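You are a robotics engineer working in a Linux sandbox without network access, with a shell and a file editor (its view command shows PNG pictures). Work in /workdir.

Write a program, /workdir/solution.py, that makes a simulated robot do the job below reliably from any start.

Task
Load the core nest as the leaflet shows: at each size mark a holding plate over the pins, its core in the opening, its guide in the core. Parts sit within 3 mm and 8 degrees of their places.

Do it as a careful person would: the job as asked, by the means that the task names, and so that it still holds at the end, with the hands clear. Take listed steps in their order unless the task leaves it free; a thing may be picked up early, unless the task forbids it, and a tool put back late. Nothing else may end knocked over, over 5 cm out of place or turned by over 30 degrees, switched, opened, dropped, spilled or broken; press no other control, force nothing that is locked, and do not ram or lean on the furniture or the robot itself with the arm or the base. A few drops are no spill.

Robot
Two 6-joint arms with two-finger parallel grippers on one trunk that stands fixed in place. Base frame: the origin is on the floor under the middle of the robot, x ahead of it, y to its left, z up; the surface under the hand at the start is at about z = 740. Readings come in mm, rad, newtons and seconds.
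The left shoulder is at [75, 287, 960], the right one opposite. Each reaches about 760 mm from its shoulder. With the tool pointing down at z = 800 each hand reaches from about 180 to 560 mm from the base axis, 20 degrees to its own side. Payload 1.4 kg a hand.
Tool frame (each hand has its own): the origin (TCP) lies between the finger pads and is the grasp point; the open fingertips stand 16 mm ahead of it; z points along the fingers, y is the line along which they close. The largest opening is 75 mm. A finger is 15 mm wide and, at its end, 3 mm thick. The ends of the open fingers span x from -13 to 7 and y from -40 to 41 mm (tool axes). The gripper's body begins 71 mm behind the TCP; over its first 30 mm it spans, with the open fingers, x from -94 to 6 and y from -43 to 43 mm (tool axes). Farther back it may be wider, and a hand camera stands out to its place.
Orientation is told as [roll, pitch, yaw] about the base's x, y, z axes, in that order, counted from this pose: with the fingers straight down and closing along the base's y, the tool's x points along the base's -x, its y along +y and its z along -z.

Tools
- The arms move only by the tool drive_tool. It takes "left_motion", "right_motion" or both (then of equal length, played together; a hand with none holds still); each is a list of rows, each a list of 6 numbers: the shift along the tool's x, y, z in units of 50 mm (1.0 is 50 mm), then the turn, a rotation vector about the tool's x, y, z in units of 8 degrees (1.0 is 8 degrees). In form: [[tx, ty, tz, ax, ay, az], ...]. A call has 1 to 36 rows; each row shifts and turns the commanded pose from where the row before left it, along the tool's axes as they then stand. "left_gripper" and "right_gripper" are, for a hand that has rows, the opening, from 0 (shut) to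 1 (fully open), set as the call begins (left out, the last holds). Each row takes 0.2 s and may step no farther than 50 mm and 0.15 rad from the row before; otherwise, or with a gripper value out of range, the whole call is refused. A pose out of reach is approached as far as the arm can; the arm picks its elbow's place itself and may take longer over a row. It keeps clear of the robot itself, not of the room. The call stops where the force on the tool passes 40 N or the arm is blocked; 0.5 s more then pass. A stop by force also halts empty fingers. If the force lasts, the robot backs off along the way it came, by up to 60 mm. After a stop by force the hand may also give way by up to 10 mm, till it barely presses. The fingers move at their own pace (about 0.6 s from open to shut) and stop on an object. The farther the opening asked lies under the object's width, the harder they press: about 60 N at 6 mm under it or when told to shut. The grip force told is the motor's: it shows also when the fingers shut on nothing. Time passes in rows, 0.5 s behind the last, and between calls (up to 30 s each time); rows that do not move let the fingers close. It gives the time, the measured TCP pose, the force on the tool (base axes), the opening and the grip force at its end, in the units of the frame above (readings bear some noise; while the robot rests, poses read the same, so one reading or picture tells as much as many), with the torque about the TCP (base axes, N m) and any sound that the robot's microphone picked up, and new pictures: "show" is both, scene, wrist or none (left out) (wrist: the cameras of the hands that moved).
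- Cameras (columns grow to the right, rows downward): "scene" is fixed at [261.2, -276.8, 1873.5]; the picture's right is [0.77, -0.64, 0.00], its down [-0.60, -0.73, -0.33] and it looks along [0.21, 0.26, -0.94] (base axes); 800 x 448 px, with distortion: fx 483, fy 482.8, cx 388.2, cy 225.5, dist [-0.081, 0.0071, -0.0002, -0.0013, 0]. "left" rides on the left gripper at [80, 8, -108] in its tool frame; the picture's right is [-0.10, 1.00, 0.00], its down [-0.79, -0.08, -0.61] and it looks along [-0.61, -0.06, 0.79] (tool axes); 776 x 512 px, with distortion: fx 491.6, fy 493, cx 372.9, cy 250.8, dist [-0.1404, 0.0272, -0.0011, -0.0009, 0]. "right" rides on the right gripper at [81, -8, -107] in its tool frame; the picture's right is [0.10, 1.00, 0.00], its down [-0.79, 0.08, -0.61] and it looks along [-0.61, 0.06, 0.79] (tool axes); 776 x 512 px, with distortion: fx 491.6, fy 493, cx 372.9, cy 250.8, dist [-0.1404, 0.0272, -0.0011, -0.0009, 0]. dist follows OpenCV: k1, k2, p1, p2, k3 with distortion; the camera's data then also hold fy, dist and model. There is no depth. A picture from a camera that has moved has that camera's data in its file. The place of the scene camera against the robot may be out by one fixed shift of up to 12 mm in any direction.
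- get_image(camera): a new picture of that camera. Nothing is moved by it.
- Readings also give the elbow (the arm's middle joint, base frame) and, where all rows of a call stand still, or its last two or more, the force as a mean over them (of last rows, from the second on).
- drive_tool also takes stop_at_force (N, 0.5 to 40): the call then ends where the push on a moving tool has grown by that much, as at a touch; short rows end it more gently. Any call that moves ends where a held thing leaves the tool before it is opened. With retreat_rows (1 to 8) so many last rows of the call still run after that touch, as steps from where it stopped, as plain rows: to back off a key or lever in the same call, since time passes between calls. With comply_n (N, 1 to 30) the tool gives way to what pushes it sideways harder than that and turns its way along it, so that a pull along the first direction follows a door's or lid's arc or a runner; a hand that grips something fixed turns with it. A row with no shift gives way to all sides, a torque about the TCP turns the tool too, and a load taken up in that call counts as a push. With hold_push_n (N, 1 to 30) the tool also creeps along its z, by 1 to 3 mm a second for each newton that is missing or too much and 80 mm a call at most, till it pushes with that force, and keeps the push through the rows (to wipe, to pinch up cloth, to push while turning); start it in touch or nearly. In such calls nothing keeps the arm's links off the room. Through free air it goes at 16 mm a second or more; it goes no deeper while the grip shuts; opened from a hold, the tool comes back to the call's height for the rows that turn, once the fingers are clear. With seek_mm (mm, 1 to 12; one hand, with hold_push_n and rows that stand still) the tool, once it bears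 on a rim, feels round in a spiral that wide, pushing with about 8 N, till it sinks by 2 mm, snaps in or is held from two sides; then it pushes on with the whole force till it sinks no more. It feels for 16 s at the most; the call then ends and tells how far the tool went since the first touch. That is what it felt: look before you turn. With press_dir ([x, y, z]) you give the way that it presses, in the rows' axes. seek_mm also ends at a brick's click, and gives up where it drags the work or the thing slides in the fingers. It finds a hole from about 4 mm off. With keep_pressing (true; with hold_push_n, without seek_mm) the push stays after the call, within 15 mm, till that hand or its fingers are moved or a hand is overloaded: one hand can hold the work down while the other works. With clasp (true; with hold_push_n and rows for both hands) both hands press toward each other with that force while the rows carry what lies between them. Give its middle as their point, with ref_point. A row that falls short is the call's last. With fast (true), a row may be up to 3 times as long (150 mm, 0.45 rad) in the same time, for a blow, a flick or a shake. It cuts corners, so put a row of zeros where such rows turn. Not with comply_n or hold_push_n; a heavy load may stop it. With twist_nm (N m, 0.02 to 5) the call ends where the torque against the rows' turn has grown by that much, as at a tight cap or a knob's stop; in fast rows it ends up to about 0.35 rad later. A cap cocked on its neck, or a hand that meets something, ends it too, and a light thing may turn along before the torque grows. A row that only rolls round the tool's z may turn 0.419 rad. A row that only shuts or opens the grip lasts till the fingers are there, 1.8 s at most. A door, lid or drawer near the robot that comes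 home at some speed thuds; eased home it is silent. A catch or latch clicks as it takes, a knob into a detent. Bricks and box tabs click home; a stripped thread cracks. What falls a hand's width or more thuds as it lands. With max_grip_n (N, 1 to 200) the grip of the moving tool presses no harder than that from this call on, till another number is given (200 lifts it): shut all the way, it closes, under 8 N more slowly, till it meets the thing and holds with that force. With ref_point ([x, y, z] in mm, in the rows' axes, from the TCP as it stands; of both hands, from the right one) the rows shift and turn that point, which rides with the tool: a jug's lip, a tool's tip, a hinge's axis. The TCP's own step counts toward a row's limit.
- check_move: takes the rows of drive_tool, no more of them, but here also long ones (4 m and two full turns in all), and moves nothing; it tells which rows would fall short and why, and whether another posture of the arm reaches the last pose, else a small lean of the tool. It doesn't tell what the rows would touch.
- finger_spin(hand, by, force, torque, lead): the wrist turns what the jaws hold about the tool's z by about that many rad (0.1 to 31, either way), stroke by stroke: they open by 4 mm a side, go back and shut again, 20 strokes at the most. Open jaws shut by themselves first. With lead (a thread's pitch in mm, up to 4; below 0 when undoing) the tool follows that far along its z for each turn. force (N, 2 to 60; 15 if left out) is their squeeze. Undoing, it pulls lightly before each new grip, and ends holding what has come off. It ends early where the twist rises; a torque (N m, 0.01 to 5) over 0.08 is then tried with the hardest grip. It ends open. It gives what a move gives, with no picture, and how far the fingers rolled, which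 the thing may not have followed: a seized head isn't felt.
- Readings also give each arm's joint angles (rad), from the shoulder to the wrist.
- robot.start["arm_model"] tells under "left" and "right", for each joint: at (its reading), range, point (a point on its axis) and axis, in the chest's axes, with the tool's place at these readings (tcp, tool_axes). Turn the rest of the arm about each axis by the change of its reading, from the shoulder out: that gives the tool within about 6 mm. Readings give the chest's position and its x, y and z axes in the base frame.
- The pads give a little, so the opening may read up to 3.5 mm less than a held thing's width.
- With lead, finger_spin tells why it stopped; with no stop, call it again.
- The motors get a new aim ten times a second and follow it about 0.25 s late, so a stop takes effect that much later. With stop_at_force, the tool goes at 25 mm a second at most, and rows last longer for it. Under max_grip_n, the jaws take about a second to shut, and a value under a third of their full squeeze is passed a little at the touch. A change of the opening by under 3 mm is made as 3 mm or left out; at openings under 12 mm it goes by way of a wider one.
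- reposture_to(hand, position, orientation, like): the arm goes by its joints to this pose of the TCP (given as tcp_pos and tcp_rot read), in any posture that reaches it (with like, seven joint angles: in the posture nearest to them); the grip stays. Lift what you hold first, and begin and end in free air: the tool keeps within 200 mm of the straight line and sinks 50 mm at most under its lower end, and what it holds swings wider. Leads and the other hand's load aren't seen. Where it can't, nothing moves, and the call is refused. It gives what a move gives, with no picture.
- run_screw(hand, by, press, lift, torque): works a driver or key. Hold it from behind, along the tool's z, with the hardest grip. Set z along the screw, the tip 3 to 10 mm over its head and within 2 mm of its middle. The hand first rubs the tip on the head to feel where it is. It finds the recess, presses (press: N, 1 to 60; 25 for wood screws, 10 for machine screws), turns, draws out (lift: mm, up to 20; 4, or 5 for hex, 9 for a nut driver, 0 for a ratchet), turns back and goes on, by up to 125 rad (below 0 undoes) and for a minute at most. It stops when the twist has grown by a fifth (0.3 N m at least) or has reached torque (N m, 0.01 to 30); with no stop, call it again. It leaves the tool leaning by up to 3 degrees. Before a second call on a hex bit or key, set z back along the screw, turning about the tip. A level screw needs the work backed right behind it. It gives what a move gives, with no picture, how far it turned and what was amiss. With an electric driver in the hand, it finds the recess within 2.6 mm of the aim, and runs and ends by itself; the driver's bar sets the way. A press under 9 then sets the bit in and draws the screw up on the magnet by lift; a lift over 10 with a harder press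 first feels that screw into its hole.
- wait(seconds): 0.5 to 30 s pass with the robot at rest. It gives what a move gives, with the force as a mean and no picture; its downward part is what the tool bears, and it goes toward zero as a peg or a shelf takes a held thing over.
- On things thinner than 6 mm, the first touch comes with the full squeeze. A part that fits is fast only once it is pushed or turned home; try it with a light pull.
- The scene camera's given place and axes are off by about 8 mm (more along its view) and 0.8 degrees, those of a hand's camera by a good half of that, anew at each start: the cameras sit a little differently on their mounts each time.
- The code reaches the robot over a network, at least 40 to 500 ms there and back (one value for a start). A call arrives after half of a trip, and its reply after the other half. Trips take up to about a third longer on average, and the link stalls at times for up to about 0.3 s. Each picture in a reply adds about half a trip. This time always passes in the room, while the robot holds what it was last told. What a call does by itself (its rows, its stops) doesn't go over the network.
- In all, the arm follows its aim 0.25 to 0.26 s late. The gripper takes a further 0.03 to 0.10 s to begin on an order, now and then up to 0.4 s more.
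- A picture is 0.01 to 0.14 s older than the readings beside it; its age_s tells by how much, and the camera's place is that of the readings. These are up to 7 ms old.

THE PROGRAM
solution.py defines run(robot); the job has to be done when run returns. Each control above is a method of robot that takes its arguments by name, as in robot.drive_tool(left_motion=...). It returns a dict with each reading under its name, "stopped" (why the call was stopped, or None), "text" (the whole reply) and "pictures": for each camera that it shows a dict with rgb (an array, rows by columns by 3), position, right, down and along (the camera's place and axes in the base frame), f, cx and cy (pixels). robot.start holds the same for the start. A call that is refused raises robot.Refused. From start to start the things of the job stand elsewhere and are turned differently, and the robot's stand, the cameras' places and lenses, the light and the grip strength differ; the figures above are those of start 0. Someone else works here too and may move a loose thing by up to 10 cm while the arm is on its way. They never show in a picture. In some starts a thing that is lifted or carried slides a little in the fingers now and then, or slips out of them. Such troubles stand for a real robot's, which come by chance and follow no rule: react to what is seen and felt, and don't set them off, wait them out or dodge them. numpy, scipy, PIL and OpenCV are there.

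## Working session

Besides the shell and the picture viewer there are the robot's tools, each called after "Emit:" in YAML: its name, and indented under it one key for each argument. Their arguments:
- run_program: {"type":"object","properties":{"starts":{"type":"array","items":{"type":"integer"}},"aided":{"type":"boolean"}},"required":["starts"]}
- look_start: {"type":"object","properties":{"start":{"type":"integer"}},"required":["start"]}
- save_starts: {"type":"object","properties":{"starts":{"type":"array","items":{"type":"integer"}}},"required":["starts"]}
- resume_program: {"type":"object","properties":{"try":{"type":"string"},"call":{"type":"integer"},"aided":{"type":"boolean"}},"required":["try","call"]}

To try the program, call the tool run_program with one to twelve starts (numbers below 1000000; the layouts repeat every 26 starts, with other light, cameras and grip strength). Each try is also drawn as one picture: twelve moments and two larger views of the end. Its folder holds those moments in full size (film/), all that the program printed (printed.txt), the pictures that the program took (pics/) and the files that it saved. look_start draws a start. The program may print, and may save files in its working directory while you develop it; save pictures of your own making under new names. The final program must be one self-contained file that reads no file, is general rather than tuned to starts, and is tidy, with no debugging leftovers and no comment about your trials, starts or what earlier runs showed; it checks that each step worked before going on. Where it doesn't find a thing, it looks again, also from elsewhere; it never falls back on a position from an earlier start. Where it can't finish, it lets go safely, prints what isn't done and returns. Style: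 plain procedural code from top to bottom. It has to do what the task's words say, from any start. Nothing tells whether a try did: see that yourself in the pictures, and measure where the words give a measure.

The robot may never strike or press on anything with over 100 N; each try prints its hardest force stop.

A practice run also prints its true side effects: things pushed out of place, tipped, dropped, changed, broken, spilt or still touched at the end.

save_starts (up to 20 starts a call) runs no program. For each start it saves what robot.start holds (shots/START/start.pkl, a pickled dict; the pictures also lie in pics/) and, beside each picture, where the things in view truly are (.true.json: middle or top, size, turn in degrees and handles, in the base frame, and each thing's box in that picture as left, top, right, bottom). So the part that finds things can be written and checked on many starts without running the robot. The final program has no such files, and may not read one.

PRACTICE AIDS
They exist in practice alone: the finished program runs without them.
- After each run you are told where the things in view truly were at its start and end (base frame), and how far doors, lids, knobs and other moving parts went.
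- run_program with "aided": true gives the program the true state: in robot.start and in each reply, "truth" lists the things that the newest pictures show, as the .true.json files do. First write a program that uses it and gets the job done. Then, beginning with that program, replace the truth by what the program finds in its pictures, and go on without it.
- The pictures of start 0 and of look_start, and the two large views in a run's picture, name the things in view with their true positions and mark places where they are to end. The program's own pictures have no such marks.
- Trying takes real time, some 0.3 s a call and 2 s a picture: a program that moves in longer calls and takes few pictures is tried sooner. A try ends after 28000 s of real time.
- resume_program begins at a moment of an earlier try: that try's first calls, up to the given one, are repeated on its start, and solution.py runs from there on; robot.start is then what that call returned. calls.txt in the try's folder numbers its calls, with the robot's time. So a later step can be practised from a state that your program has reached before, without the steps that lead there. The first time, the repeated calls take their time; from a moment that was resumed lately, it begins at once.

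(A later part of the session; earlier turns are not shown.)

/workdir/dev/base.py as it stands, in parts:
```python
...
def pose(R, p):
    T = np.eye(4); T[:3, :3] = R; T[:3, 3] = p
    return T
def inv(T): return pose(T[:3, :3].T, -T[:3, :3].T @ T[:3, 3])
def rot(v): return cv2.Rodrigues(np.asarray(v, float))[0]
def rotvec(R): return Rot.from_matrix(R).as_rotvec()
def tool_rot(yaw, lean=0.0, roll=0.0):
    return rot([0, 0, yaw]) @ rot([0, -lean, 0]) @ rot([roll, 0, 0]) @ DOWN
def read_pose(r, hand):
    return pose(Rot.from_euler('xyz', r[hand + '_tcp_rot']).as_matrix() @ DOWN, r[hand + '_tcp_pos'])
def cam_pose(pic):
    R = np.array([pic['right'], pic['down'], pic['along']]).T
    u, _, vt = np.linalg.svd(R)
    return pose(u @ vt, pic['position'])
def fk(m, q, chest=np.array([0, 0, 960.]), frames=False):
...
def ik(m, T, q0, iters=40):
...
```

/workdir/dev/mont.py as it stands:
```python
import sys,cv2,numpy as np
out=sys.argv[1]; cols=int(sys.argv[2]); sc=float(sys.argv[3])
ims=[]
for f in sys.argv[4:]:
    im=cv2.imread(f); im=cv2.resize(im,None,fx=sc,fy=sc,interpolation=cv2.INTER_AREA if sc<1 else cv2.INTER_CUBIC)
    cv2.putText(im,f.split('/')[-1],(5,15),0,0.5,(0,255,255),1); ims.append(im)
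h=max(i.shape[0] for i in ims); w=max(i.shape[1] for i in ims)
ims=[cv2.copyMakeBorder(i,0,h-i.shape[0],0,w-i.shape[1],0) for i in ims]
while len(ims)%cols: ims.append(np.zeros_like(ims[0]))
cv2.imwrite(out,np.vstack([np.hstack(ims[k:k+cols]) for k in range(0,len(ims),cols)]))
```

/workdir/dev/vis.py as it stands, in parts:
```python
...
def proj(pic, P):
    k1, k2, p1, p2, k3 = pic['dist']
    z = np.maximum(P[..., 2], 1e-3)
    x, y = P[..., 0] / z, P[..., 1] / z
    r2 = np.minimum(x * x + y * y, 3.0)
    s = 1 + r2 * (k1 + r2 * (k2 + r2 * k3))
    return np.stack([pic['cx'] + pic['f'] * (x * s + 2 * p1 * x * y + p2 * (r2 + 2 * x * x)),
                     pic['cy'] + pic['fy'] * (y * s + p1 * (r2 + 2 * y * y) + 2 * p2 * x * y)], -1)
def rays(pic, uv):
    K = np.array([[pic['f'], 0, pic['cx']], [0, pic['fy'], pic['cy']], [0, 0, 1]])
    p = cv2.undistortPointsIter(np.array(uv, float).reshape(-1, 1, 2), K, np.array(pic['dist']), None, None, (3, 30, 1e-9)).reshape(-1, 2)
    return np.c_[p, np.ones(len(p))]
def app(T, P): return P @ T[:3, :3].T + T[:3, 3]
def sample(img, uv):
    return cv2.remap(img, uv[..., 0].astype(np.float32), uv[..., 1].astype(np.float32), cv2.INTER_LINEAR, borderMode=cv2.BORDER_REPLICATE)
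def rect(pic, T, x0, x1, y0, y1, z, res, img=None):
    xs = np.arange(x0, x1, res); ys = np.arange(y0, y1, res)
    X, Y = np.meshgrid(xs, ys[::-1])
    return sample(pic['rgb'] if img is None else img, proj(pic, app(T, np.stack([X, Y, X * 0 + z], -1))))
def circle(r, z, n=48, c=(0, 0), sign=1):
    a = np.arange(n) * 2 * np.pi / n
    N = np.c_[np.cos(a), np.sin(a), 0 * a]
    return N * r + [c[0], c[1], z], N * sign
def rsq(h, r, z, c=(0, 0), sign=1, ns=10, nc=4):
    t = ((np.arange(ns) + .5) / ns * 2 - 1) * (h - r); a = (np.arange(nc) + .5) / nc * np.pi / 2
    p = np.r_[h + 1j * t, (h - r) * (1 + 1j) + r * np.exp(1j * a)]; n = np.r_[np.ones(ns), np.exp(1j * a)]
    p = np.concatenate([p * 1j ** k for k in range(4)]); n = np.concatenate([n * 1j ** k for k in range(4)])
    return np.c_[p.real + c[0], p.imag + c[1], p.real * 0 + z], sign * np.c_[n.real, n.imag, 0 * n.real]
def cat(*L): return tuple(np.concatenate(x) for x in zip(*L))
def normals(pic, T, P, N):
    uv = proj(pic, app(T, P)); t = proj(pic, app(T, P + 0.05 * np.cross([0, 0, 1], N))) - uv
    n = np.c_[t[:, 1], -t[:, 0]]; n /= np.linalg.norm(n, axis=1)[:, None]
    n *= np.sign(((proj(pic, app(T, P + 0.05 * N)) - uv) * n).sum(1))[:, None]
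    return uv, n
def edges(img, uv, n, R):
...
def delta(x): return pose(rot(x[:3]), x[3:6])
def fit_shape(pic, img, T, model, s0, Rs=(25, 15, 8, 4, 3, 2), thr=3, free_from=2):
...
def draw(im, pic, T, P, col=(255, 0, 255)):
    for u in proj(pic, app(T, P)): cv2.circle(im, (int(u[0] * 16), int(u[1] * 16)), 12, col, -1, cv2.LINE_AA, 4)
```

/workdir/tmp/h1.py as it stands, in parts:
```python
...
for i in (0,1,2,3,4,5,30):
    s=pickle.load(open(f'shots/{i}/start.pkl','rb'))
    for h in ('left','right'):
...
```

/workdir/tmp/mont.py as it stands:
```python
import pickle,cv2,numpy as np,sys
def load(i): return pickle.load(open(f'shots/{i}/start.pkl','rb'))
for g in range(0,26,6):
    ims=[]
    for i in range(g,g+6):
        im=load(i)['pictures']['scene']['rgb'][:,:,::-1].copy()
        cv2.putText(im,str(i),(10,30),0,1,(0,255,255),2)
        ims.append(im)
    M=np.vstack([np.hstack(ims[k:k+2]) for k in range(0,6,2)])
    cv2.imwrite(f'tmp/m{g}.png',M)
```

View /workdir/tmp/a.png

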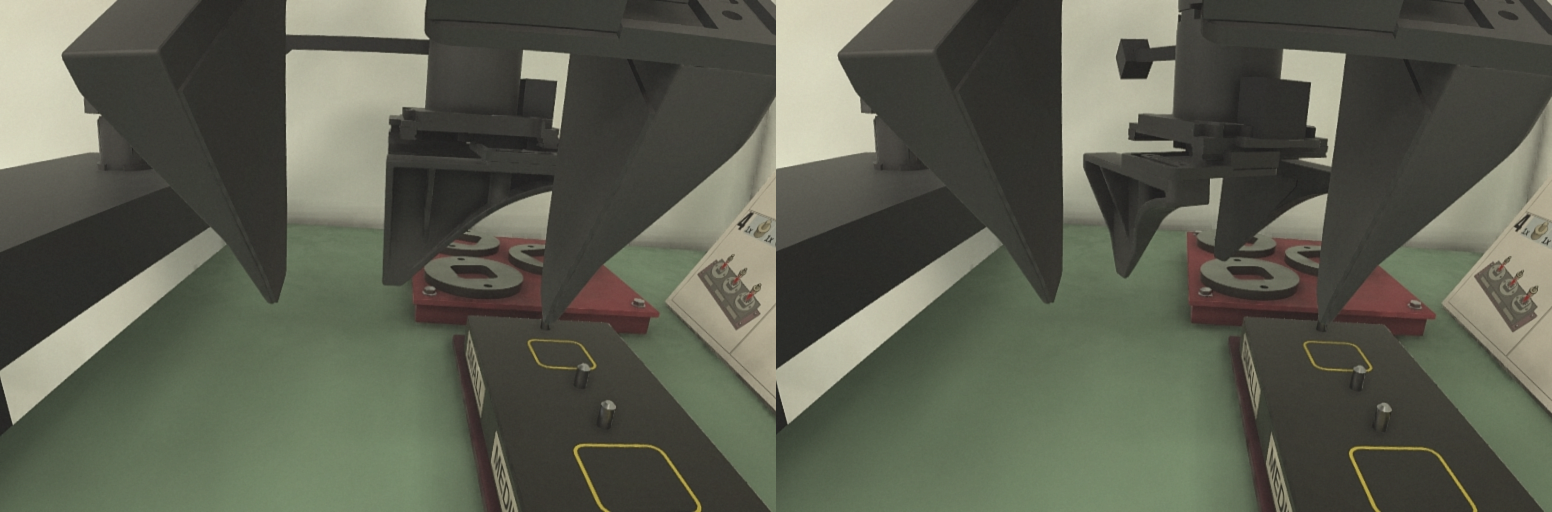

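```bash
cd /workdir; cat >> dev/vis.py <<'E'
def yel(pic):
    f=pic['rgb'].astype(np.float32); return cv2.GaussianBlur(f[...,0]+f[...,1]-2*f[...,2],(0,0),1.0)
def ridge(img,uv,n,R):
    s=np.arange(-R,R+.01,.5); pr=sample(img,uv[:,None]+s[None,:,None]*n[:,None]); k=pr.argmax(1); i=np.arange(len(k))
    b=pr[i,k]; w=np.clip(pr-(b[:,None]+pr.min(1)[:,None])/2,0,None)*(np.abs(s[None]-s[k][:,None])<6)
    return (w*s).sum(1)/(w.sum(1)+1e-6), b-pr.min(1)
NESTP=cat(rsq(20.4,7.8,0,(-126,0)),rsq(24.4,7.8,0,(0,0)),rsq(28.4,7.8,0,(126,0)))
def fit_nest(pic,C,W,span=45):
    y=yel(pic); th=cv2.morphologyEx(y,cv2.MORPH_TOPHAT,np.ones((11,11))); m=(th>35)
    dt=cv2.distanceTransform((~m).astype(np.uint8),cv2.DIST_L2,3); sc=np.exp(-dt/6)
    P,N=NESTP; best=(-1,)
    g=np.arange(-span,span+1,3.); G=np.stack(np.meshgrid(g,g,[0]),-1).reshape(-1,1,3)
    for a in np.radians(np.arange(-14,15,2)):
        Wa=W@pose(rot([0,0,a]),[0,0,0]); uv=proj(pic,app(inv(C)@Wa,P[None,::2]+G))
        s=cv2.remap(sc,uv[...,0].astype(np.float32),uv[...,1].astype(np.float32),cv2.INTER_NEAREST).sum(1); k=s.argmax()
        if s[k]>best[0]: best=(s[k],Wa@pose(np.eye(3),G[k,0]))
    T=inv(C)@best[1]
    for R in (20,14,10,8,8,8):
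        uv,n=normals(pic,T,P,N); d,b=ridge(th,uv,n,R); ok=(b>30)&(uv[:,0]>5)&(uv[:,0]<770)&(uv[:,1]>5)&(uv[:,1]<506); tg=uv+d[:,None]*n
        o=least_squares(lambda x:np.r_[((proj(pic,app(T@delta(x),P))-tg)*n).sum(1)[ok],x[:3]*5,x[3:]*.02],np.zeros(6),loss='cauchy',f_scale=R/8); T=T@delta(o.x)
    r=np.abs(o.fun[:-6]); return T,(r<.5).sum()
E
cat > tmp/k1.py <<'E'
import sys; sys.path.insert(0,'dev')
from vis import *
out={}
for s,y0 in ((2,-78),(3,-28),(5,-28)):
    st,log=pickle.load(open(f'runs/006_start{s}/e3.pkl','rb')); L=[]
    for tag,h,T,r in log:
        if tag not in('view','step','side'): continue
        pic=r['pictures'][h]; C=cam_pose(pic)
        Tn,n=fit_nest(pic,C,pose(rot([0,0,-np.pi/2]),[503,y0,780]))
        L.append((tag,h,T,C,read_pose(r,h),np.array(r[h+'_joint angles']),Tn,n))
    out[s]=(st['arm_model'],L); print(s,[l[-1].item() for l in L])
pickle.dump(out,open('tmp/k1.pkl','wb'))
E
python3 tmp/k1.py; cat > tmp/k2.py <<'E'
import sys; sys.path.insert(0,'dev')
from vis import *
out=pickle.load(open('tmp/k1.pkl','rb'))
for s,(M,L) in out.items():
  for hand in ('left','right'):
    V=[l for l in L if l[1]==hand and l[0]=='view' and l[-1]>=70]
    X=inv(V[0][4])@V[0][3]
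    W0=V[0][3]@V[0][6]; a=np.arctan2(W0[1,0],W0[0,0])
    def Wn(x): return pose(rot([0,0,a+x[0]]),W0[:3,3]+x[1:4])
    for mode in ('D','D+B','D+q'):
        def res(x,VV=V):
            R=[]
            for l in VV:
                tool=l[3]@inv(X)
                if mode=='D+B': tool=pose(rot([x[10],x[11],0])@tool[:3,:3],tool[:3,3])
                if mode=='D+q':
                    dq=np.zeros(7); dq[[1,3,4,5]]=x[10:14]; tool=fk(M[hand],l[5]+dq)@inv(fk(M[hand],l[5]))@tool
                true=Wn(x)@inv(l[6])@inv(X); e=tool@delta(x[4:10])
                R.append(np.r_[np.degrees(rotvec(true[:3,:3]@e[:3,:3].T))*3,true[:3,3]-e[:3,3]])
            return np.array(R)
        o=least_squares(lambda x:np.r_[res(x).ravel(),x*.01],np.zeros(14),loss='soft_l1'); x=o.x; r=res(x)
        print(s,hand,mode,len(V),'W',Wn(x)[:3,3].round(1),np.degrees(a+x[0]).round(1),'D',np.degrees(x[4:7]).round(1),x[7:10].round(1),'x',np.degrees(x[10:]).round(1),'sd deg',(r[:,:3].std(0)/3).round(2),'mm',r[:,3:].std(0).round(1))
    S=[l for l in L if l[1]==hand and l[0]=='step']
    d1=[];d2=[];d3=[]
    for l in S:
        true=Wn(x)@inv(l[6])@inv(X); tool=l[3]@inv(X)
        d1.append(true[:3,3]-tool[:3,3]); d2.append(true[:3,3]-l[4][:3,3]); d3.append(np.degrees(rotvec(true[:3,:3]@tool[:3,:3].T)))
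    print('   step: sd vs cam',np.std(d1,0),'vs tcp',np.std(d2,0),np.std(d3,0))
E
python3 tmp/k2.py | sed 's/  */ /g'
```

```text
2 [89, 82, 48, 128, 108, 76, 136, 101, 152, 104, 146, 70, 68, 105, 94, 142, 71, 130, 107, 95, 88, 88, 90, 89, 89, 91, 92, 86, 88, 90, 141, 138, 116, 98, 85, 95, 131, 146, 144, 148, 107, 141, 131, 147, 138, 119, 135, 132, 138, 132, 138, 135, 137, 137, 137, 130, 136]
3 [134, 123, 93, 165, 112, 163, 124, 110, 88, 94, 139, 103, 141, 101, 131, 108, 92, 90, 82, 82, 80, 80, 87, 90, 69, 76, 91, 138, 141, 148, 110, 112, 103, 109, 146, 132, 138, 103, 162, 134, 145, 143, 162, 152, 148, 148, 154, 143, 155, 163, 163, 163, 162, 158]
5 [39, 125, 99, 163, 109, 157, 119, 109, 38, 96, 141, 108, 140, 102, 134, 118, 92, 95, 84, 86, 85, 82, 93, 94, 74, 76, 86, 141, 142, 131, 112, 112, 122, 118, 145, 137, 146, 94, 165, 131, 142, 138, 151, 157, 155, 162, 168, 148, 166, 166, 168, 168, 163, 160]
2 left D 15 W [500.1 -80.6 788.5] -91.0 D [-2. 0.5 -0.6] [ -4.2 4.6 -11.5] x [0. 0. 0. 0.] sd deg [0.16 0.99 0.26] mm [0.9 0.9 1.4]
2 left D+B 15 W [500.1 -81. 788.3] -90.9 D [-0.2 -0.2 -1.3] [ -4. 4.4 -11.2] x [ 2. -0.8 0. 0. ] sd deg [0.1 0.33 0.37] mm [0.9 0.8 1.4]
2 left D+q 15 W [502.5 -73.8 781.9] -90.3 D [-0.4 -0.3 -1.3] [-3.2 4.4 -9.5] x [ 0.3 0.5 -0.2 2. ] sd deg [0.09 0.13 0.18] mm [0.8 0.8 1.5]
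 step: sd vs cam [0.61 1. 0.41] vs tcp [0.61 1.01 0.3 ] [0.04 0.05 0.13]
2 right D 16 W [502. -82.1 786. ] -90.5 D [-0.2 -3.6 4.8] [-0.3 6.3 -2.4] x [0. 0. 0. 0.] sd deg [2.13 0.95 0.17] mm [2.7 2.7 3.4]
2 right D+B 16 W [501.9 -82.2 785.8] -90.5 D [-0.3 0.5 4.8] [-0.2 6.2 -2.2] x [ 0.9 -4.1 0. 0. ] sd deg [0.52 0.7 0.14] mm [2.8 2.7 3.4]
2 right D+q 16 W [517.3 -77.4 774.5] -90.2 D [-0.3 -0.3 4.2] [-0.8 4.9 5.7] x [ 0. 1.2 -4.6 1.2] sd deg [0.43 0.63 0.13] mm [2.6 1.8 3.8]
 step: sd vs cam [1.57 0.9 1.44] vs tcp [1.57 0.86 1.46] [0.21 0.21 0.07]
3 left D 16 W [503.1 -31. 787.6] -91.2 D [-0.2 1.5 5.3] [-5.9 2.4 -9.3] x [0. 0. 0. 0.] sd deg [0.67 0.81 0.23] mm [1.2 1.6 1.6]
3 left D+B 16 W [503.5 -31.2 786.1] -90.9 D [ 0.5 -0.7 4.7] [-5.4 1.8 -7.9] x [2.2 1.5 0. 0. ] sd deg [0.21 0.44 0.22] mm [1.3 1.6 1.7]
3 left D+q 16 W [496. -22.5 781.6] -90.1 D [ 0.1 -0.4 4.2] [-4.3 1.3 -8.9] x [0.1 1. 1.2 0.7] sd deg [0.2 0.31 0.2 ] mm [1.2 0.8 0.9]
 step: sd vs cam [0.69 0.82 0.52] vs tcp [0.75 0.88 0.53] [0.14 0.08 0.11]
3 right D 16 W [502.2 -25.7 786.3] -89.7 D [-1.2 -0.4 -1.2] [ 14.6 -0.1 -10.9] x [0. 0. 0. 0.] sd deg [0.27 0.59 0.17] mm [1. 0.9 1.3]
3 right D+B 16 W [502.2 -25.8 786.2] -89.7 D [-0.2 -0.2 -1.4] [ 14.6 -0. -10.8] x [1.1 0.1 0. 0. ] sd deg [0.23 0.25 0.21] mm [1. 0.9 1.4]
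3 right D+q 16 W [502. -22.2 771.7] -89.6 D [-0.3 -0.3 -1.3] [16.1 0.2 -6.2] x [ 0.5 1.4 -2.3 -0.9] sd deg [0.2 0.14 0.17] mm [0.9 0.8 1. ]
 step: sd vs cam [0.7 0.72 0.32] vs tcp [0.68 0.77 0.3 ] [0.05 0.07 0.06]
5 left D 14 W [502.4 -31.5 786.6] -90.9 D [0.8 1.6 4.8] [-2.8 2.6 4.2] x [0. 0. 0. 0.] sd deg [0.79 0.25 0.14] mm [0.8 1.3 1.7]
5 left D+B 14 W [502.4 -31.4 785.8] -90.7 D [ 0.4 -0.2 4.6] [-2.5 2.2 4.8] x [1.1 1.7 0. 0. ] sd deg [0.24 0.18 0.15] mm [0.8 1.2 1.7]
5 left D+q 14 W [494.3 -26.5 782.6] -90.1 D [0.1 0. 4.1] [-0.9 1.5 4.5] x [ 0. 0.7 1.2 -0.3] sd deg [0.16 0.12 0.16] mm [0.8 1. 1.1]
 step: sd vs cam [0.47 1.07 0.46] vs tcp [0.46 1.09 0.39] [0.07 0.09 0.13]
5 right D 16 W [503.5 -35.5 785. ] -90.7 D [-0.4 -2.6 -3.4] [ 3.7 3.5 -5.6] x [0. 0. 0. 0.] sd deg [1.48 0.81 0.15] mm [1.5 1.9 2.2]
5 right D+B 16 W [503.3 -35.5 784.8] -90.6 D [-0.3 0.4 -3.5] [ 3.7 3.4 -5.6] x [ 1.2 -3.1 0. 0. ] sd deg [0.31 0.48 0.12] mm [1.6 1.9 2.2]
5 right D+q 16 W [516.2 -28.8 773.2] -90.2 D [-0.4 -0.3 -4. ] [3.3 2.6 1.2] x [ 0.5 0.6 -3.9 0.5] sd deg [0.27 0.38 0.12] mm [1.6 1.1 1.8]
 step: sd vs cam [0.43 0.58 0.37] vs tcp [0.43 0.66 0.43] [0.07 0.11 0.08]
```

```bash
cd /workdir; cat > tmp/s2.py <<'E'
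import sys; sys.path.insert(0,'dev')
from vis import *
st,log=pickle.load(open('runs/006_start2/e3.pkl','rb'))
M,L=pickle.load(open('tmp/k1.pkl','rb'))[2]
S=[r for tag,h,T,r in log if tag=='side']; N=[l for l in L if l[0]=='side']
r=S[0]; pic=r['pictures']['right']
Wn=pose(rot([0,0,np.radians(-90.3)]),[502.5,-73.8,781.9]); C=Wn@inv(N[0][6])
dq=np.zeros(7); dq[[1,3,4,5]]=np.radians([.3,.5,-.2,2]); q=np.array(r['left_joint angles'])
tool=fk(M['left'],q+dq)@delta(np.r_[np.radians([0,0,-1.3]),-3.2,4.4,-9.5])
T=inv(C)@tool@pose(np.array([[1,0,0],[0,0,1],[0,-1,0.]]),[0,0,0])
im=rect(pic,T,-110,40,-30,120,-37.5,0.2); im=np.clip(im*1.8,0,255).astype(np.uint8)
for x in range(0,750,50): cv2.line(im,(x,0),(x,750),(255,255,0) if x==550 else (90,90,160),1)
for y in range(0,750,50): cv2.line(im,(0,y),(750,y),(255,255,0) if y==600 else (90,90,160),1)
# wrist view with a grid for picking points
st,log=pickle.load(open('runs/005_start2/e2.pkl','rb'))
p=[r['pictures'][h] for tag,h,T,r in log if tag=='finger' and h=='right']
cv2.imwrite('tmp/a.png',im[...,::-1])
# stereo of the silhouettes in a rectified tool frame
X=inv(read_pose(st,'right'))@cam_pose(st['pictures']['right'])
print(X)
E
python3 tmp/s2.py
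```

```text
[[   0.1    -0.79   -0.61   79.35]
 [   1.      0.08    0.06   -8.88]
 [  -0.     -0.61    0.79 -107.87]
 [   0.      0.      0.      1.  ]]
```

View /workdir/tmp/a.png

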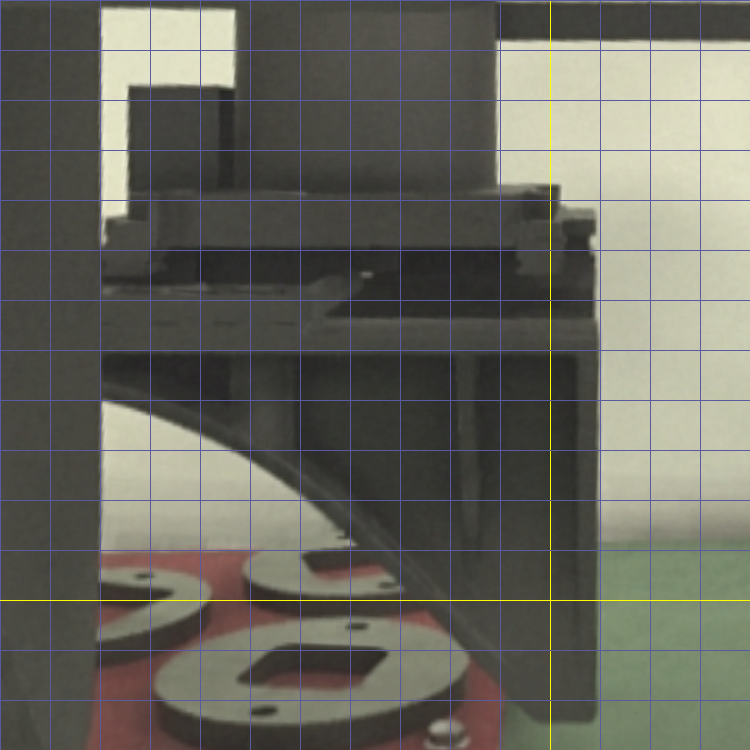

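```bash
cd /workdir; cat > tmp/h2.py <<'E'
import sys; sys.path.insert(0,'dev')
from vis import *
st,log=pickle.load(open('runs/005_start2/e2.pkl','rb'))
ZS=np.array([-56,-30,-14,-4,4,16.]); ZB=np.array([-30,-20,-8,4,16.])
def model(s,w):
    P=[];O=[];Tn=[]
    for sg in(-1,1):
        z=np.linspace(-54,14,35); f=lambda z:np.c_[0*z+6.5,sg*(w/2+np.interp(z,ZS,s[:6])),z]
        P.append(f(z));Tn.append(f(z+.1)-f(z));O.append(np.tile([0,sg,0],(35,1)))
        if w>50:
            z=np.linspace(-26,14,20); f=lambda z:np.c_[np.interp(z,ZB,s[6:]),0*z+sg*w/2,z]
            P.append(f(z));Tn.append(f(z+.1)-f(z));O.append(np.tile([0,-sg,0],(20,1)))
        P.append([[6.5,sg*(w/2+1.0),16]]*4);Tn.append([[0,.1,0]]*4);O.append([[0,0,1]]*4)
    return np.concatenate(P),np.concatenate(Tn),np.concatenate(O)
def nrm(pic,T,P,Tn,O):
    uv=proj(pic,app(T,P)); t=proj(pic,app(T,P+Tn))-uv; n=np.c_[t[:,1],-t[:,0]]; n/=np.linalg.norm(n,axis=1)[:,None]
    return uv,n*np.sign(((proj(pic,app(T,P+.1*O))-uv)*n).sum(1))[:,None]
V=[(h,r['pictures'][h],r[h+'_width']) for tag,h,T,r in log if tag=='finger']
X={h:inv(read_pose(st,h))@cam_pose(st['pictures'][h]) for h in('left','right')}
s=np.array([24,15,9,5,4,2, -55,-42,-30,-18,-6.]); off={h:np.zeros(6) for h in X}
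def Tof(h,o): return inv(pose(rot(o[3:])@X[h][:3,:3],X[h][:3,3]+o[:3]))
for it,R in enumerate((30,25,20,12,8,5,3,3)):
    obs=[]
    for h,pic,w in V:
        img=-cv2.GaussianBlur(pic['rgb'].astype(np.float32).max(2),(0,0),1); uv,n=nrm(pic,Tof(h,off[h]),*model(s,w)); d,b=edges(img,uv,n,R)
        obs.append((uv+d[:,None]*n,n,(b>6)&(uv[:,0]>4)&(uv[:,0]<770)&(uv[:,1]<505)))
    def f(x):
        ss=s+x[12:]*(it>0); o={'left':off['left']+x[:6],'right':off['right']+x[6:12]}
        return np.concatenate([((proj(pic,app(Tof(h,o[h]),model(ss,w)[0]))-ob[0])*ob[1]).sum(1)[ob[2]] for (h,pic,w),ob in zip(V,obs)]+[x*.05,o['left'][3:]*100,o['right'][3:]*100])
    o=least_squares(f,np.zeros(12+len(s)),loss='cauchy',f_scale=R/6); s=s+o.x[12:]*(it>0); off['left']+=o.x[:6]; off['right']+=o.x[6:12]
print(s,{h:(v[:3],np.degrees(v[3:])) for h,v in off.items()},np.median(np.abs(o.fun)))
ims=[]
for k in (0,10):
    h,pic,w=V[k]; im=np.clip(pic['rgb']*1.5,0,255).astype(np.uint8); draw(im,pic,Tof(h,off[h]),model(s,w)[0]); ims.append(im[150:])
cv2.imwrite('tmp/a.png',np.hstack(ims)[...,::-1])
E
python3 tmp/h2.py
cat > tmp/r1.py <<'E'
import sys; sys.path.insert(0,'dev')
from vis import *
M=pickle.load(open('shots/0/start.pkl','rb'))['arm_model']
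def minlean(h,p,yaw,qmin=0.6):
    for l in range(0,62,3):
        q,e=ik(M[h],pose(tool_rot(np.radians(yaw),np.radians(l)),p),M[h]['at'])
        if e<.1 and q[3]>qmin: return l
    return -1
print('right arm at nest, TCP z 830; yaw 0/90/-10/10')
for y in (-250,-150,-100,-50,0,50,100,150,200): print(y,[[minlean('right',[x,y,830],a) for a in (0,90,-10,10)] for x in (500,550)])
print('right arm table z 760, radial distance; yaw off 0,20,45')
for d in (480,520,560,600,640,670,700,720,734): print(d,[minlean('right',[60+d,-300,760],a) for a in (0,20,45)],[minlean('right',[60+d,-300,760],a,.35) for a in (0,20,45)])
E
python3 tmp/r1.py
```

```text
[ 25.05  14.49   7.88   5.5    4.15   2.1  -40.87 -33.73 -26.05 -18.53  -8.13] {'left': (array([-3.27,  3.71, -1.16]), array([-0.69, -0.17,  0.1 ])), 'right': (array([-2.95,  4.62,  7.77]), array([-0.08,  0.38,  0.89]))} 0.4351951543796047
right arm at nest, TCP z 830; yaw 0/90/-10/10
-250 [[0, 0, 0, 0], [6, 0, 6, 6]]
-150 [[0, 0, 0, 0], [12, 9, 12, 12]]
-100 [[3, 0, 3, 3], [15, 21, 15, 15]]
-50 [[9, 9, 9, 9], [21, 30, 21, 21]]
0 [[18, 18, 18, 15], [27, 39, 30, 27]]
50 [[27, 30, 30, 24], [36, 48, 42, 33]]
100 [[36, 39, 42, 33], [48, 57, 54, 42]]
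150 [[51, 51, -1, 45], [-1, -1, -1, 54]]
200 [[-1, 60, -1, 60], [-1, -1, -1, -1]]
right arm table z 760, radial distance; yaw off 0,20,45
480 [0, 0, 0] [0, 0, 0]
520 [9, 9, 9] [9, 9, 6]
560 [21, 21, 24] [18, 18, 21]
600 [30, 30, 36] [27, 30, 33]
640 [39, 42, 54] [36, 39, 48]
670 [48, 51, -1] [45, 48, -1]
700 [57, 60, -1] [54, 57, -1]
720 [-1, -1, -1] [-1, -1, -1]
734 [-1, -1, -1] [-1, -1, -1]
```

View /workdir/tmp/a.png

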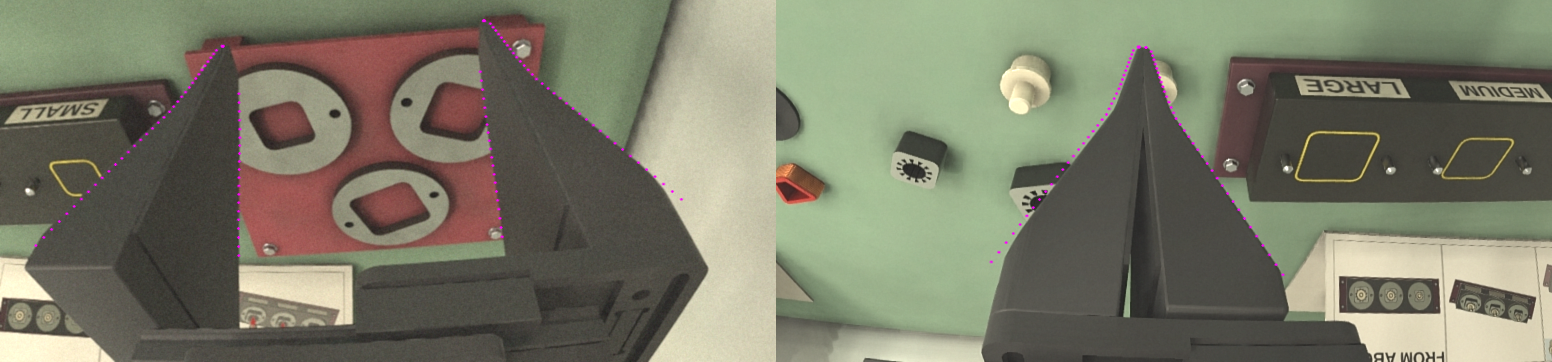

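```bash
cd /workdir; cat > tmp/g4.py <<'E'
import sys; sys.path.insert(0,'dev')
from vis import *
log=pickle.load(open('runs/004_start2/e1.pkl','rb'))
def cedges(img,uv,n,R):
    s=np.arange(-R-1,R+1.01,.5); t=np.c_[-n[:,1],n[:,0]]
    pr=sum(sample(img,uv[:,None]+s[None,:,None]*n[:,None]+k*t[:,None]) for k in(-1,0,1))/3
    g=np.linalg.norm(pr[:,:-2]-pr[:,2:],axis=2); k=np.argmax(g[:,1:-1],1)+1; i=np.arange(len(k)); a,b,c=g[i,k-1],g[i,k],g[i,k+1]
    return s[k+1]+.5*np.clip(.5*(a-c)/np.minimum(a-2*b+c,-1e-6),-1,1),b
def nrm(pic,T,P,Tn):
    uv=proj(pic,app(T,P)); t=proj(pic,app(T,P+.05*Tn))-uv; n=np.c_[t[:,1],-t[:,0]]; return uv,n/np.linalg.norm(n,axis=1)[:,None]
def gfit(pic,T,model,s,Rs,prior,free=2):
    img=cv2.GaussianBlur(pic['rgb'].astype(np.float32),(0,0),.7); s=np.array(s,float)
    for it,R in enumerate(Rs):
        c=inv(T)[:3,3]; uv,n=nrm(pic,T,*model(s,c)); d,b=cedges(img,uv,n,R); tg=uv+d[:,None]*n; ok=b>4
        o=least_squares(lambda x:np.r_[((proj(pic,app(T@delta(x),model(s+x[6:]*(it>=free),c)[0]))-tg)*n).sum(1)[ok],x[:6]*prior,x[6:]*.1],np.zeros(6+len(s)),loss='cauchy',f_scale=R/6)
        T=T@delta(o.x); s=s+o.x[6:]*(it>=free)
    return T,s,np.median(np.abs(o.fun[:ok.sum()]))
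def arc(r,z,a): return np.c_[r*np.cos(a),r*np.sin(a),0*a+z],np.c_[-np.sin(a),np.cos(a),0*a]
def side(r,z0,z1,c):
    a=np.arctan2(c[1],c[0]); b=np.arccos(r/np.hypot(*c[:2])); z=np.linspace(z0,z1,5)
    return np.concatenate([np.c_[0*z+r*np.cos(a+k*b),0*z+r*np.sin(a+k*b),z] for k in(-1,1)]),np.tile([0,0,1.],(10,1))
def guide(rf):
  def m(s,c):
    a=np.arctan2(c[1],c[0]); L=np.linspace
    return cat(arc(s[0],s[5],a+L(-1,1,14)),side(s[1],4,12,c),arc(rf,s[2],a+L(1.6,2.3,8)),arc(rf,s[2],a-L(1.6,2.3,8)),arc(rf,s[2],a+L(-1.2,1.2,16)),side(s[3],33,41,c),arc(s[4],44,a+np.pi+L(-.7,.7,8)))
  return m
ims=[]
k=11; pic=log[k][2]['pictures']['right']; C=cam_pose(pic)
img=cv2.GaussianBlur(pic['rgb'][...,0].astype(np.float32),(0,0),0.7)
C=pose(rot(np.radians([.4,-3.5,-4.1]))@C[:3,:3],C[:3,3]+[-3,8.7,-8.4])
for rf,c,uv0 in((16.5,[454,-346,740],[370,238]),(19,[455,-444,740],[84,232])):
    r=C[:3,:3]@rays(pic,[uv0])[0]; p=C[:3,3]+r*(784-C[2,3])/r[2]; T=inv(C)@pose(np.eye(3),[p[0],p[1],740])
    T,s,e=gfit(pic,T,guide(rf),[rf-3.5,rf-3.5,24,7,6,0],(8,6,4,3,2,2),np.array([300,300,1e3,0,0,0.]))
    print(rf,s,e,(C@T)[:3,3]); im=pic['rgb'].copy(); im=cv2.resize(im,None,fx=3,fy=3,interpolation=cv2.INTER_CUBIC)
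    for u in proj(pic,app(T,guide(rf)(s,inv(T)[:3,3])[0])): cv2.circle(im,(int(u[0]*3+1.5),int(u[1]*3+1.5)),1,(255,0,255),-1)
    u=(proj(pic,app(T,np.array([[0,0,20.]])))[0]*3).astype(int); ims.append(im[u[1]-200:u[1]+200,u[0]-200:u[0]+200])
# core slots
for k,c,yaw,a in [(13,[584,-340,766],-68,50),(14,[596,-445,766],102,58),(10,[554,-562,766],66,42)]:
    pic=log[k][2]['pictures']['right']; C=cam_pose(pic); C=pose(rot(np.radians([.4,-3.5,-4.1]))@C[:3,:3],C[:3,3]+[-3,8.7,-8.4]); W=pose(rot([0,0,np.radians(yaw)]),c)
    img=cv2.GaussianBlur(pic['rgb'][...,0].astype(np.float32),(0,0),0.7)
    T,s,e,n,N=fit_shape(pic,img,inv(C)@W,lambda s:rsq(a/2,8.5,0),[7],Rs=(12,8,4,3,2),free_from=9)
    A=np.radians(np.arange(12)*30.)
    def m(s,c):
        P,N=rsq(a/2,8.5,0); B=A+np.radians(15); out=[(P,np.cross([0,0,1],N)),arc(s[0],0,np.r_[A-.1,A+.1]),arc(s[1],0,B)]
        for sg in(-1,1):
            b=B+sg*s[2]; P=arc(s[1]-2,0,b)[0]; out.append((P,P/(s[1]-2)))
        return cat(*out)
    T,s,e=gfit(pic,T,m,[13.3+(a-50)*5/16,20+(a-50)*.45,.13],(3,2,2,1.5),np.zeros(6),0); print(a,s,e,np.degrees(s[2]))
    if a==58:
        f=lambda s,c:cat(m([15.8,23.9,.128],c),(lambda P,N:(P[N@c>100]*[1,1,0]*s[1]+[0,0,s[0]],np.cross([0,0,1],N[N@c>100])))(*rsq(29,8.5,0)))
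        print('bottom',gfit(pic,T,f,[-26,1],(3,2,2),np.zeros(6),0)[1:])
# labels and block
V=pickle.load(open('tmp/V.pkl','rb'))
def line(p,q,n): p,q=np.array(p,float),np.array(q,float); t=((np.arange(n)+.5)/n)[:,None]; return p+t*(q-p),np.tile((q-p)/np.linalg.norm(q-p),(n,1))
obs=[];s=np.array([43,-60,-6,-29,60,186,-60.])
def m(s):
    L=[]
    for x in(-126,0,126): L+=[line([x-s[0],s[1],z],[x+s[0],s[1],z],8) for z in s[2:4]]+[line([x+k*s[0],s[1],s[2]],[x+k*s[0],s[1],s[3]],4) for k in(-1,1)]
    L+=[line([-186,s[4],0],[186,s[4],0],30),line([s[5],20,0],[s[5],60,0],4),line([-s[5],20,0],[-s[5],60,0],4)]
    return cat(*L)
VV=[(v[0],fit_nest(v[0],np.eye(4),v[1],3)[0]) for v in V]+[(log[10][2]['pictures']['right'],None)][:0]
for R in(5,3,2,2):
    obs=[]
    for pic,T in VV:
        uv,n=nrm(pic,T,*m(s)); d,b=cedges(cv2.GaussianBlur(pic['rgb'].astype(np.float32),(0,0),.7),uv,n,R); obs.append((uv+d[:,None]*n,n,(b>15)&(uv.min(1)>4)&(uv[:,0]<770)))
    o=least_squares(lambda x:np.concatenate([((proj(p,app(T,m(s+x)[0]))-ob[0])*ob[1]).sum(1)[ob[2]] for (p,T),ob in zip(VV,obs)]+[x*.01]),s*0,loss='cauchy',f_scale=R/5); s=s+o.x
print('labels',s,np.median(np.abs(o.fun)))
cv2.imwrite('tmp/a.png',np.hstack(ims)[...,::-1])
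E
python3 tmp/g4.py
sed -e 's/ZS=np.array(\[-56,-30,-14,-4,4,16.\]); ZB=np.array(\[-30,-20,-8,4,16.\])/ZS=np.array([-50,-40,-8,0,16.]); ZB=np.array([-30,-8,16.])/' -e 's/def model(s,w):/def model(s,w,h):/; s/model(s,w)/model(s,w,h)/g; s/model(ss,w)/model(ss,w,h)/g' -e "s/np.interp(z,ZS,s\[:6\])/np.interp(z,ZS,s[:5] if (sg>0)==(h=='left') else s[5:10])/; s/s\[6:\]/s[10:]/; s/linspace(-54,14,35)/linspace(-48,14,35)/; s/s=np.array(\[24,15,9,5,4,2, -55,-42,-30,-18,-6.\])/s=np.array([21,18,6,4.6,2,22,18,6,4.6,2,-41,-26,-8.])/" tmp/h2.py > tmp/h3.py; python3 tmp/h3.py; git -C /workdir status >/dev/null 2>&1; cp tmp/a.png tmp/b.png; python3 tmp/g4.py >/dev/null; python3 dev/mont.py tmp/c.png 1 1 tmp/a.png tmp/b.png
```

```text
16.5 [13.46 14.4  23.53  8.05  7.31  1.11] 0.1388128862406775 [ 457.96 -342.86  740.97]
19 [15.84 15.95 23.8   8.09  7.15  1.61] 0.12362934859917343 [ 458.73 -441.93  738.94]
50 [13.36 19.87  0.12] 0.05264978734041777 6.960584121275285
58 [15.82 23.38  0.12] 0.0735015936501817 7.061157619144926
bottom (array([-25.86,   1.  ]), np.float64(0.09103427029224383))
42 [10.66 16.4   0.11] 0.09228673880407089 6.494228078961231
labels [ 42.44 -60.83  -5.03 -27.62  58.87 186.49 -60.  ] 0.1668667525920162
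[ 22.46  19.12   5.54   4.4    1.36  26.21  21.44   6.84   5.21   1.8  -41.17 -28.16 -12.08] {'left': (array([-0.61, -1.34,  3.23]), array([-1.87, -1.88, -1.37])), 'right': (array([-0.27,  7.8 , 13.9 ]), array([ 1.19, -1.96,  1.46]))} 0.37184586653874685
```

View /workdir/tmp/c.png

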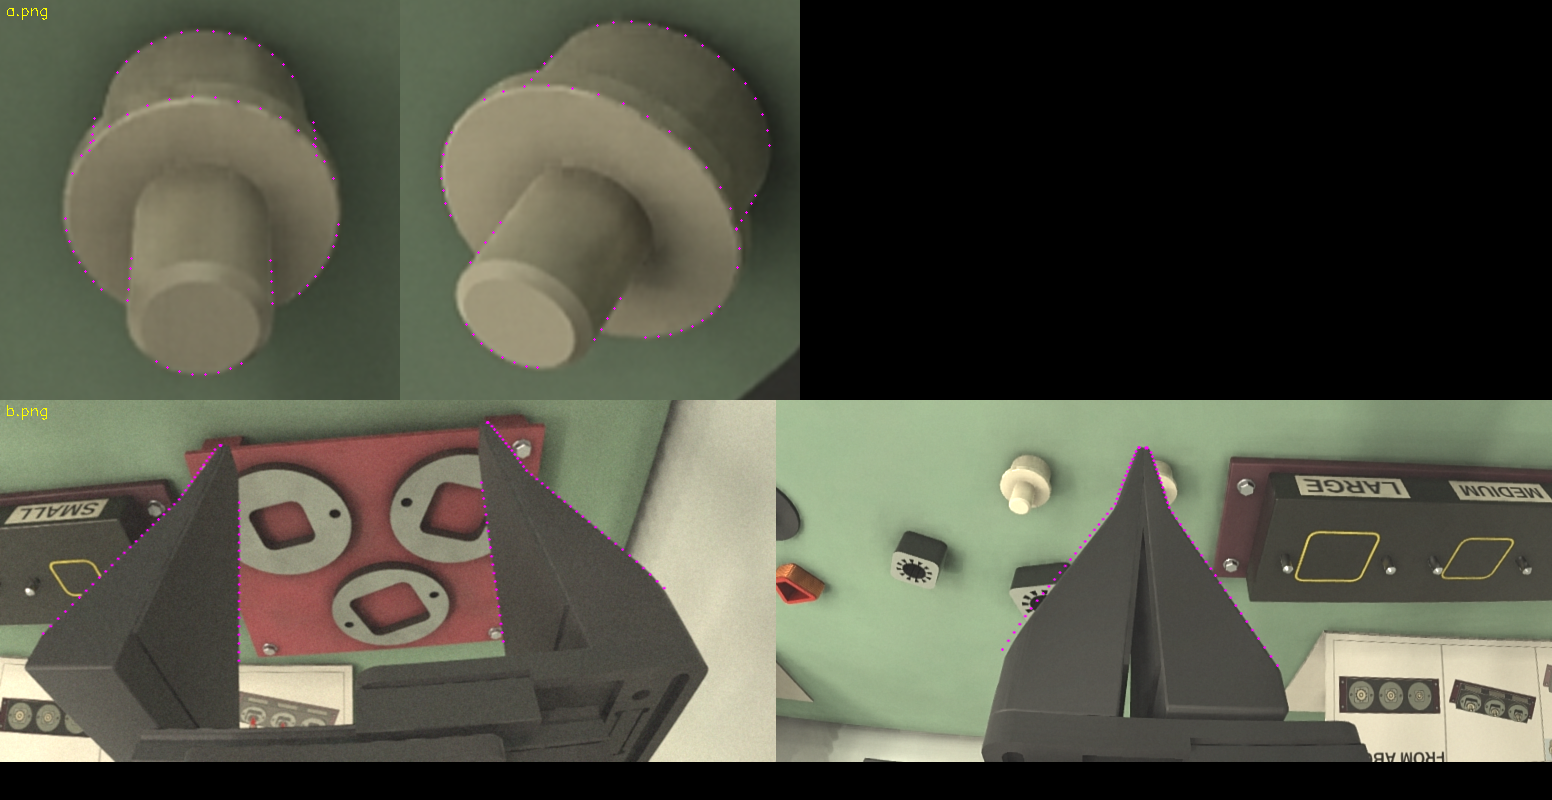

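```bash
cd /workdir; cat > tmp/h4.py <<'E'
import sys; sys.path.insert(0,'dev')
from vis import *
st,log=pickle.load(open('runs/005_start2/e2.pkl','rb'))
def line(p,q,n,o): p,q=np.array(p,float),np.array(q,float); t=((np.arange(n)+.5)/n)[:,None]; return p+t*(q-p),np.tile((q-p)/np.linalg.norm(q-p)*.1,(n,1)),np.tile(o,(n,1))
def model(s,w):
    L=[]
    for g in(-1,1):
        y=lambda t:g*(w/2+t)
        L+=[line([s[0],y(s[1]),15],[s[2],y(s[3]),-5],12,[0,g,0]),line([s[7],y(s[8]),-10],[s[9],y(s[10]),-30],10,[0,g,0]),line([6.5,y(.3),16],[6.5,y(1.5),16],4,[0,0,1])]
        if w>50: L+=[line([s[4],y(0),14],[s[5],y(0),-10],14,[0,-g,0]),line([4,y(0),16],[s[6],y(0),16],4,[0,-g,0])]
    return cat(*L)
def nrm(pic,T,P,Tn,O):
    uv=proj(pic,app(T,P)); t=proj(pic,app(T,P+Tn))-uv; n=np.c_[t[:,1],-t[:,0]]; n/=np.linalg.norm(n,axis=1)[:,None]
    return uv,n*np.sign(((proj(pic,app(T,P+.1*O))-uv)*n).sum(1))[:,None]
G=[]
for h in('left','right'): G.append((inv(read_pose(st,h))@cam_pose(st['pictures'][h]),[(r['pictures'][h],r[h+'_width']) for tag,hh,T,r in log if tag=='finger' and hh==h]))
for k in(2,3,5):
    s3,l3=pickle.load(open(f'runs/006_start{k}/e3.pkl','rb'))
    for tag,h,T,r in l3[:2]: G.append((inv(read_pose(s3,h))@cam_pose(s3['pictures'][h]),[(r['pictures'][h],75),(s3['pictures'][h],75)]))
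for X,_ in G: X[:3,3]=[80,8*np.sign(X[1,3]),-107.3]
s=np.array([6.5,2.2,6.5,5.6,-9,-28,-4,6.5,7,6.5,14.5]); off=np.zeros((len(G),3))
def Tof(X,o): return inv(pose(X[:3,:3],X[:3,3]+o))
def dark(pic): return -cv2.GaussianBlur(pic['rgb'].astype(np.float32).max(2),(0,0),1)
def coarse(X,V):
    g=np.arange(-14,14.1,1.); O=np.stack(np.meshgrid(g,g,g),-1).reshape(-1,3); sc=0
    for pic,w in V[:2]:
        P,Tn,Ou=model(s,w); uv,n=nrm(pic,Tof(X,0),P,Tn,Ou); U=proj(pic,app(inv(X),P[None]-O[:,None])); im=np.log(-dark(pic)+5)
        sc=sc+np.clip(sample(im,U+3*n)-sample(im,U-3*n),-.3,.3).mean(1)
    return O[sc.argmax()]
off=np.array([coarse(*g) for g in G])
for it,R in enumerate((6,5,3,3,2)):
    obs=[]
    for i,(X,V) in enumerate(G):
        for pic,w in V:
            uv,n=nrm(pic,Tof(X,off[i]),*model(s,w)); d,b=edges(dark(pic),uv,n,R); obs.append((i,pic,w,uv+d[:,None]*n,n,b>6))
    def f(x):
        ss=s+x[:11]; o=off+x[11:].reshape(-1,3)
        return np.concatenate([((proj(pic,app(Tof(G[i][0],o[i]),model(ss,w)[0]))-tg)*n).sum(1)[ok] for i,pic,w,tg,n,ok in obs]+[x*.1])
    o=least_squares(f,np.zeros(11+off.size),loss='cauchy',f_scale=R/5); s=s+o.x[:11]; off=off+o.x[11:].reshape(-1,3)
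print(s,np.median(np.abs(o.fun)));print(off.T)
for h in('left','right'):
    A=[]
    for i in range(40):
        z=pickle.load(open(f'shots/{i}/start.pkl','rb')); X=inv(read_pose(z,h))@cam_pose(z['pictures'][h]); X[:3,3]=[80,8*np.sign(X[1,3]),-107.3]; A.append(coarse(X,[(z['pictures'][h],75)]))
    print(h,np.median(A,0),np.std(A,0),np.abs(A).max(0),np.degrees(rotvec(X[:3,:3])),X[:3,:3].round(4).tolist())
E
python3 tmp/h4.py
```

```text
[  6.83   2.81   6.47   6.58  -6.99 -26.08  -4.67   6.23   7.55   5.79  16.11] 0.27835777566891917
[[-1.94 -1.92 -1.81 -1.97 -3.01 12.48 -0.27  0.9 ]
 [ 5.16  2.13  5.3   2.08 -1.41  2.22 -1.62  5.95]
 [-2.84  7.07 -3.35  7.16 -4.19 -3.1   7.54  2.66]]
left [-1.5  0.5  1. ] [4.44 3.45 5.22] [ 9.  9. 12.] [-28.59 -31.36  91.79] [[-0.0977, -0.786, -0.6104], [0.9952, -0.0783, -0.0584], [-0.0019, -0.6132, 0.7899]]
right [1. 1. 2.] [4.36 2.82 5.84] [13.  7. 14.] [-30.63 -27.77  81.19] [[0.0958, -0.7865, -0.6101], [0.9954, 0.0753, 0.0592], [-0.0006, -0.613, 0.7901]]
```

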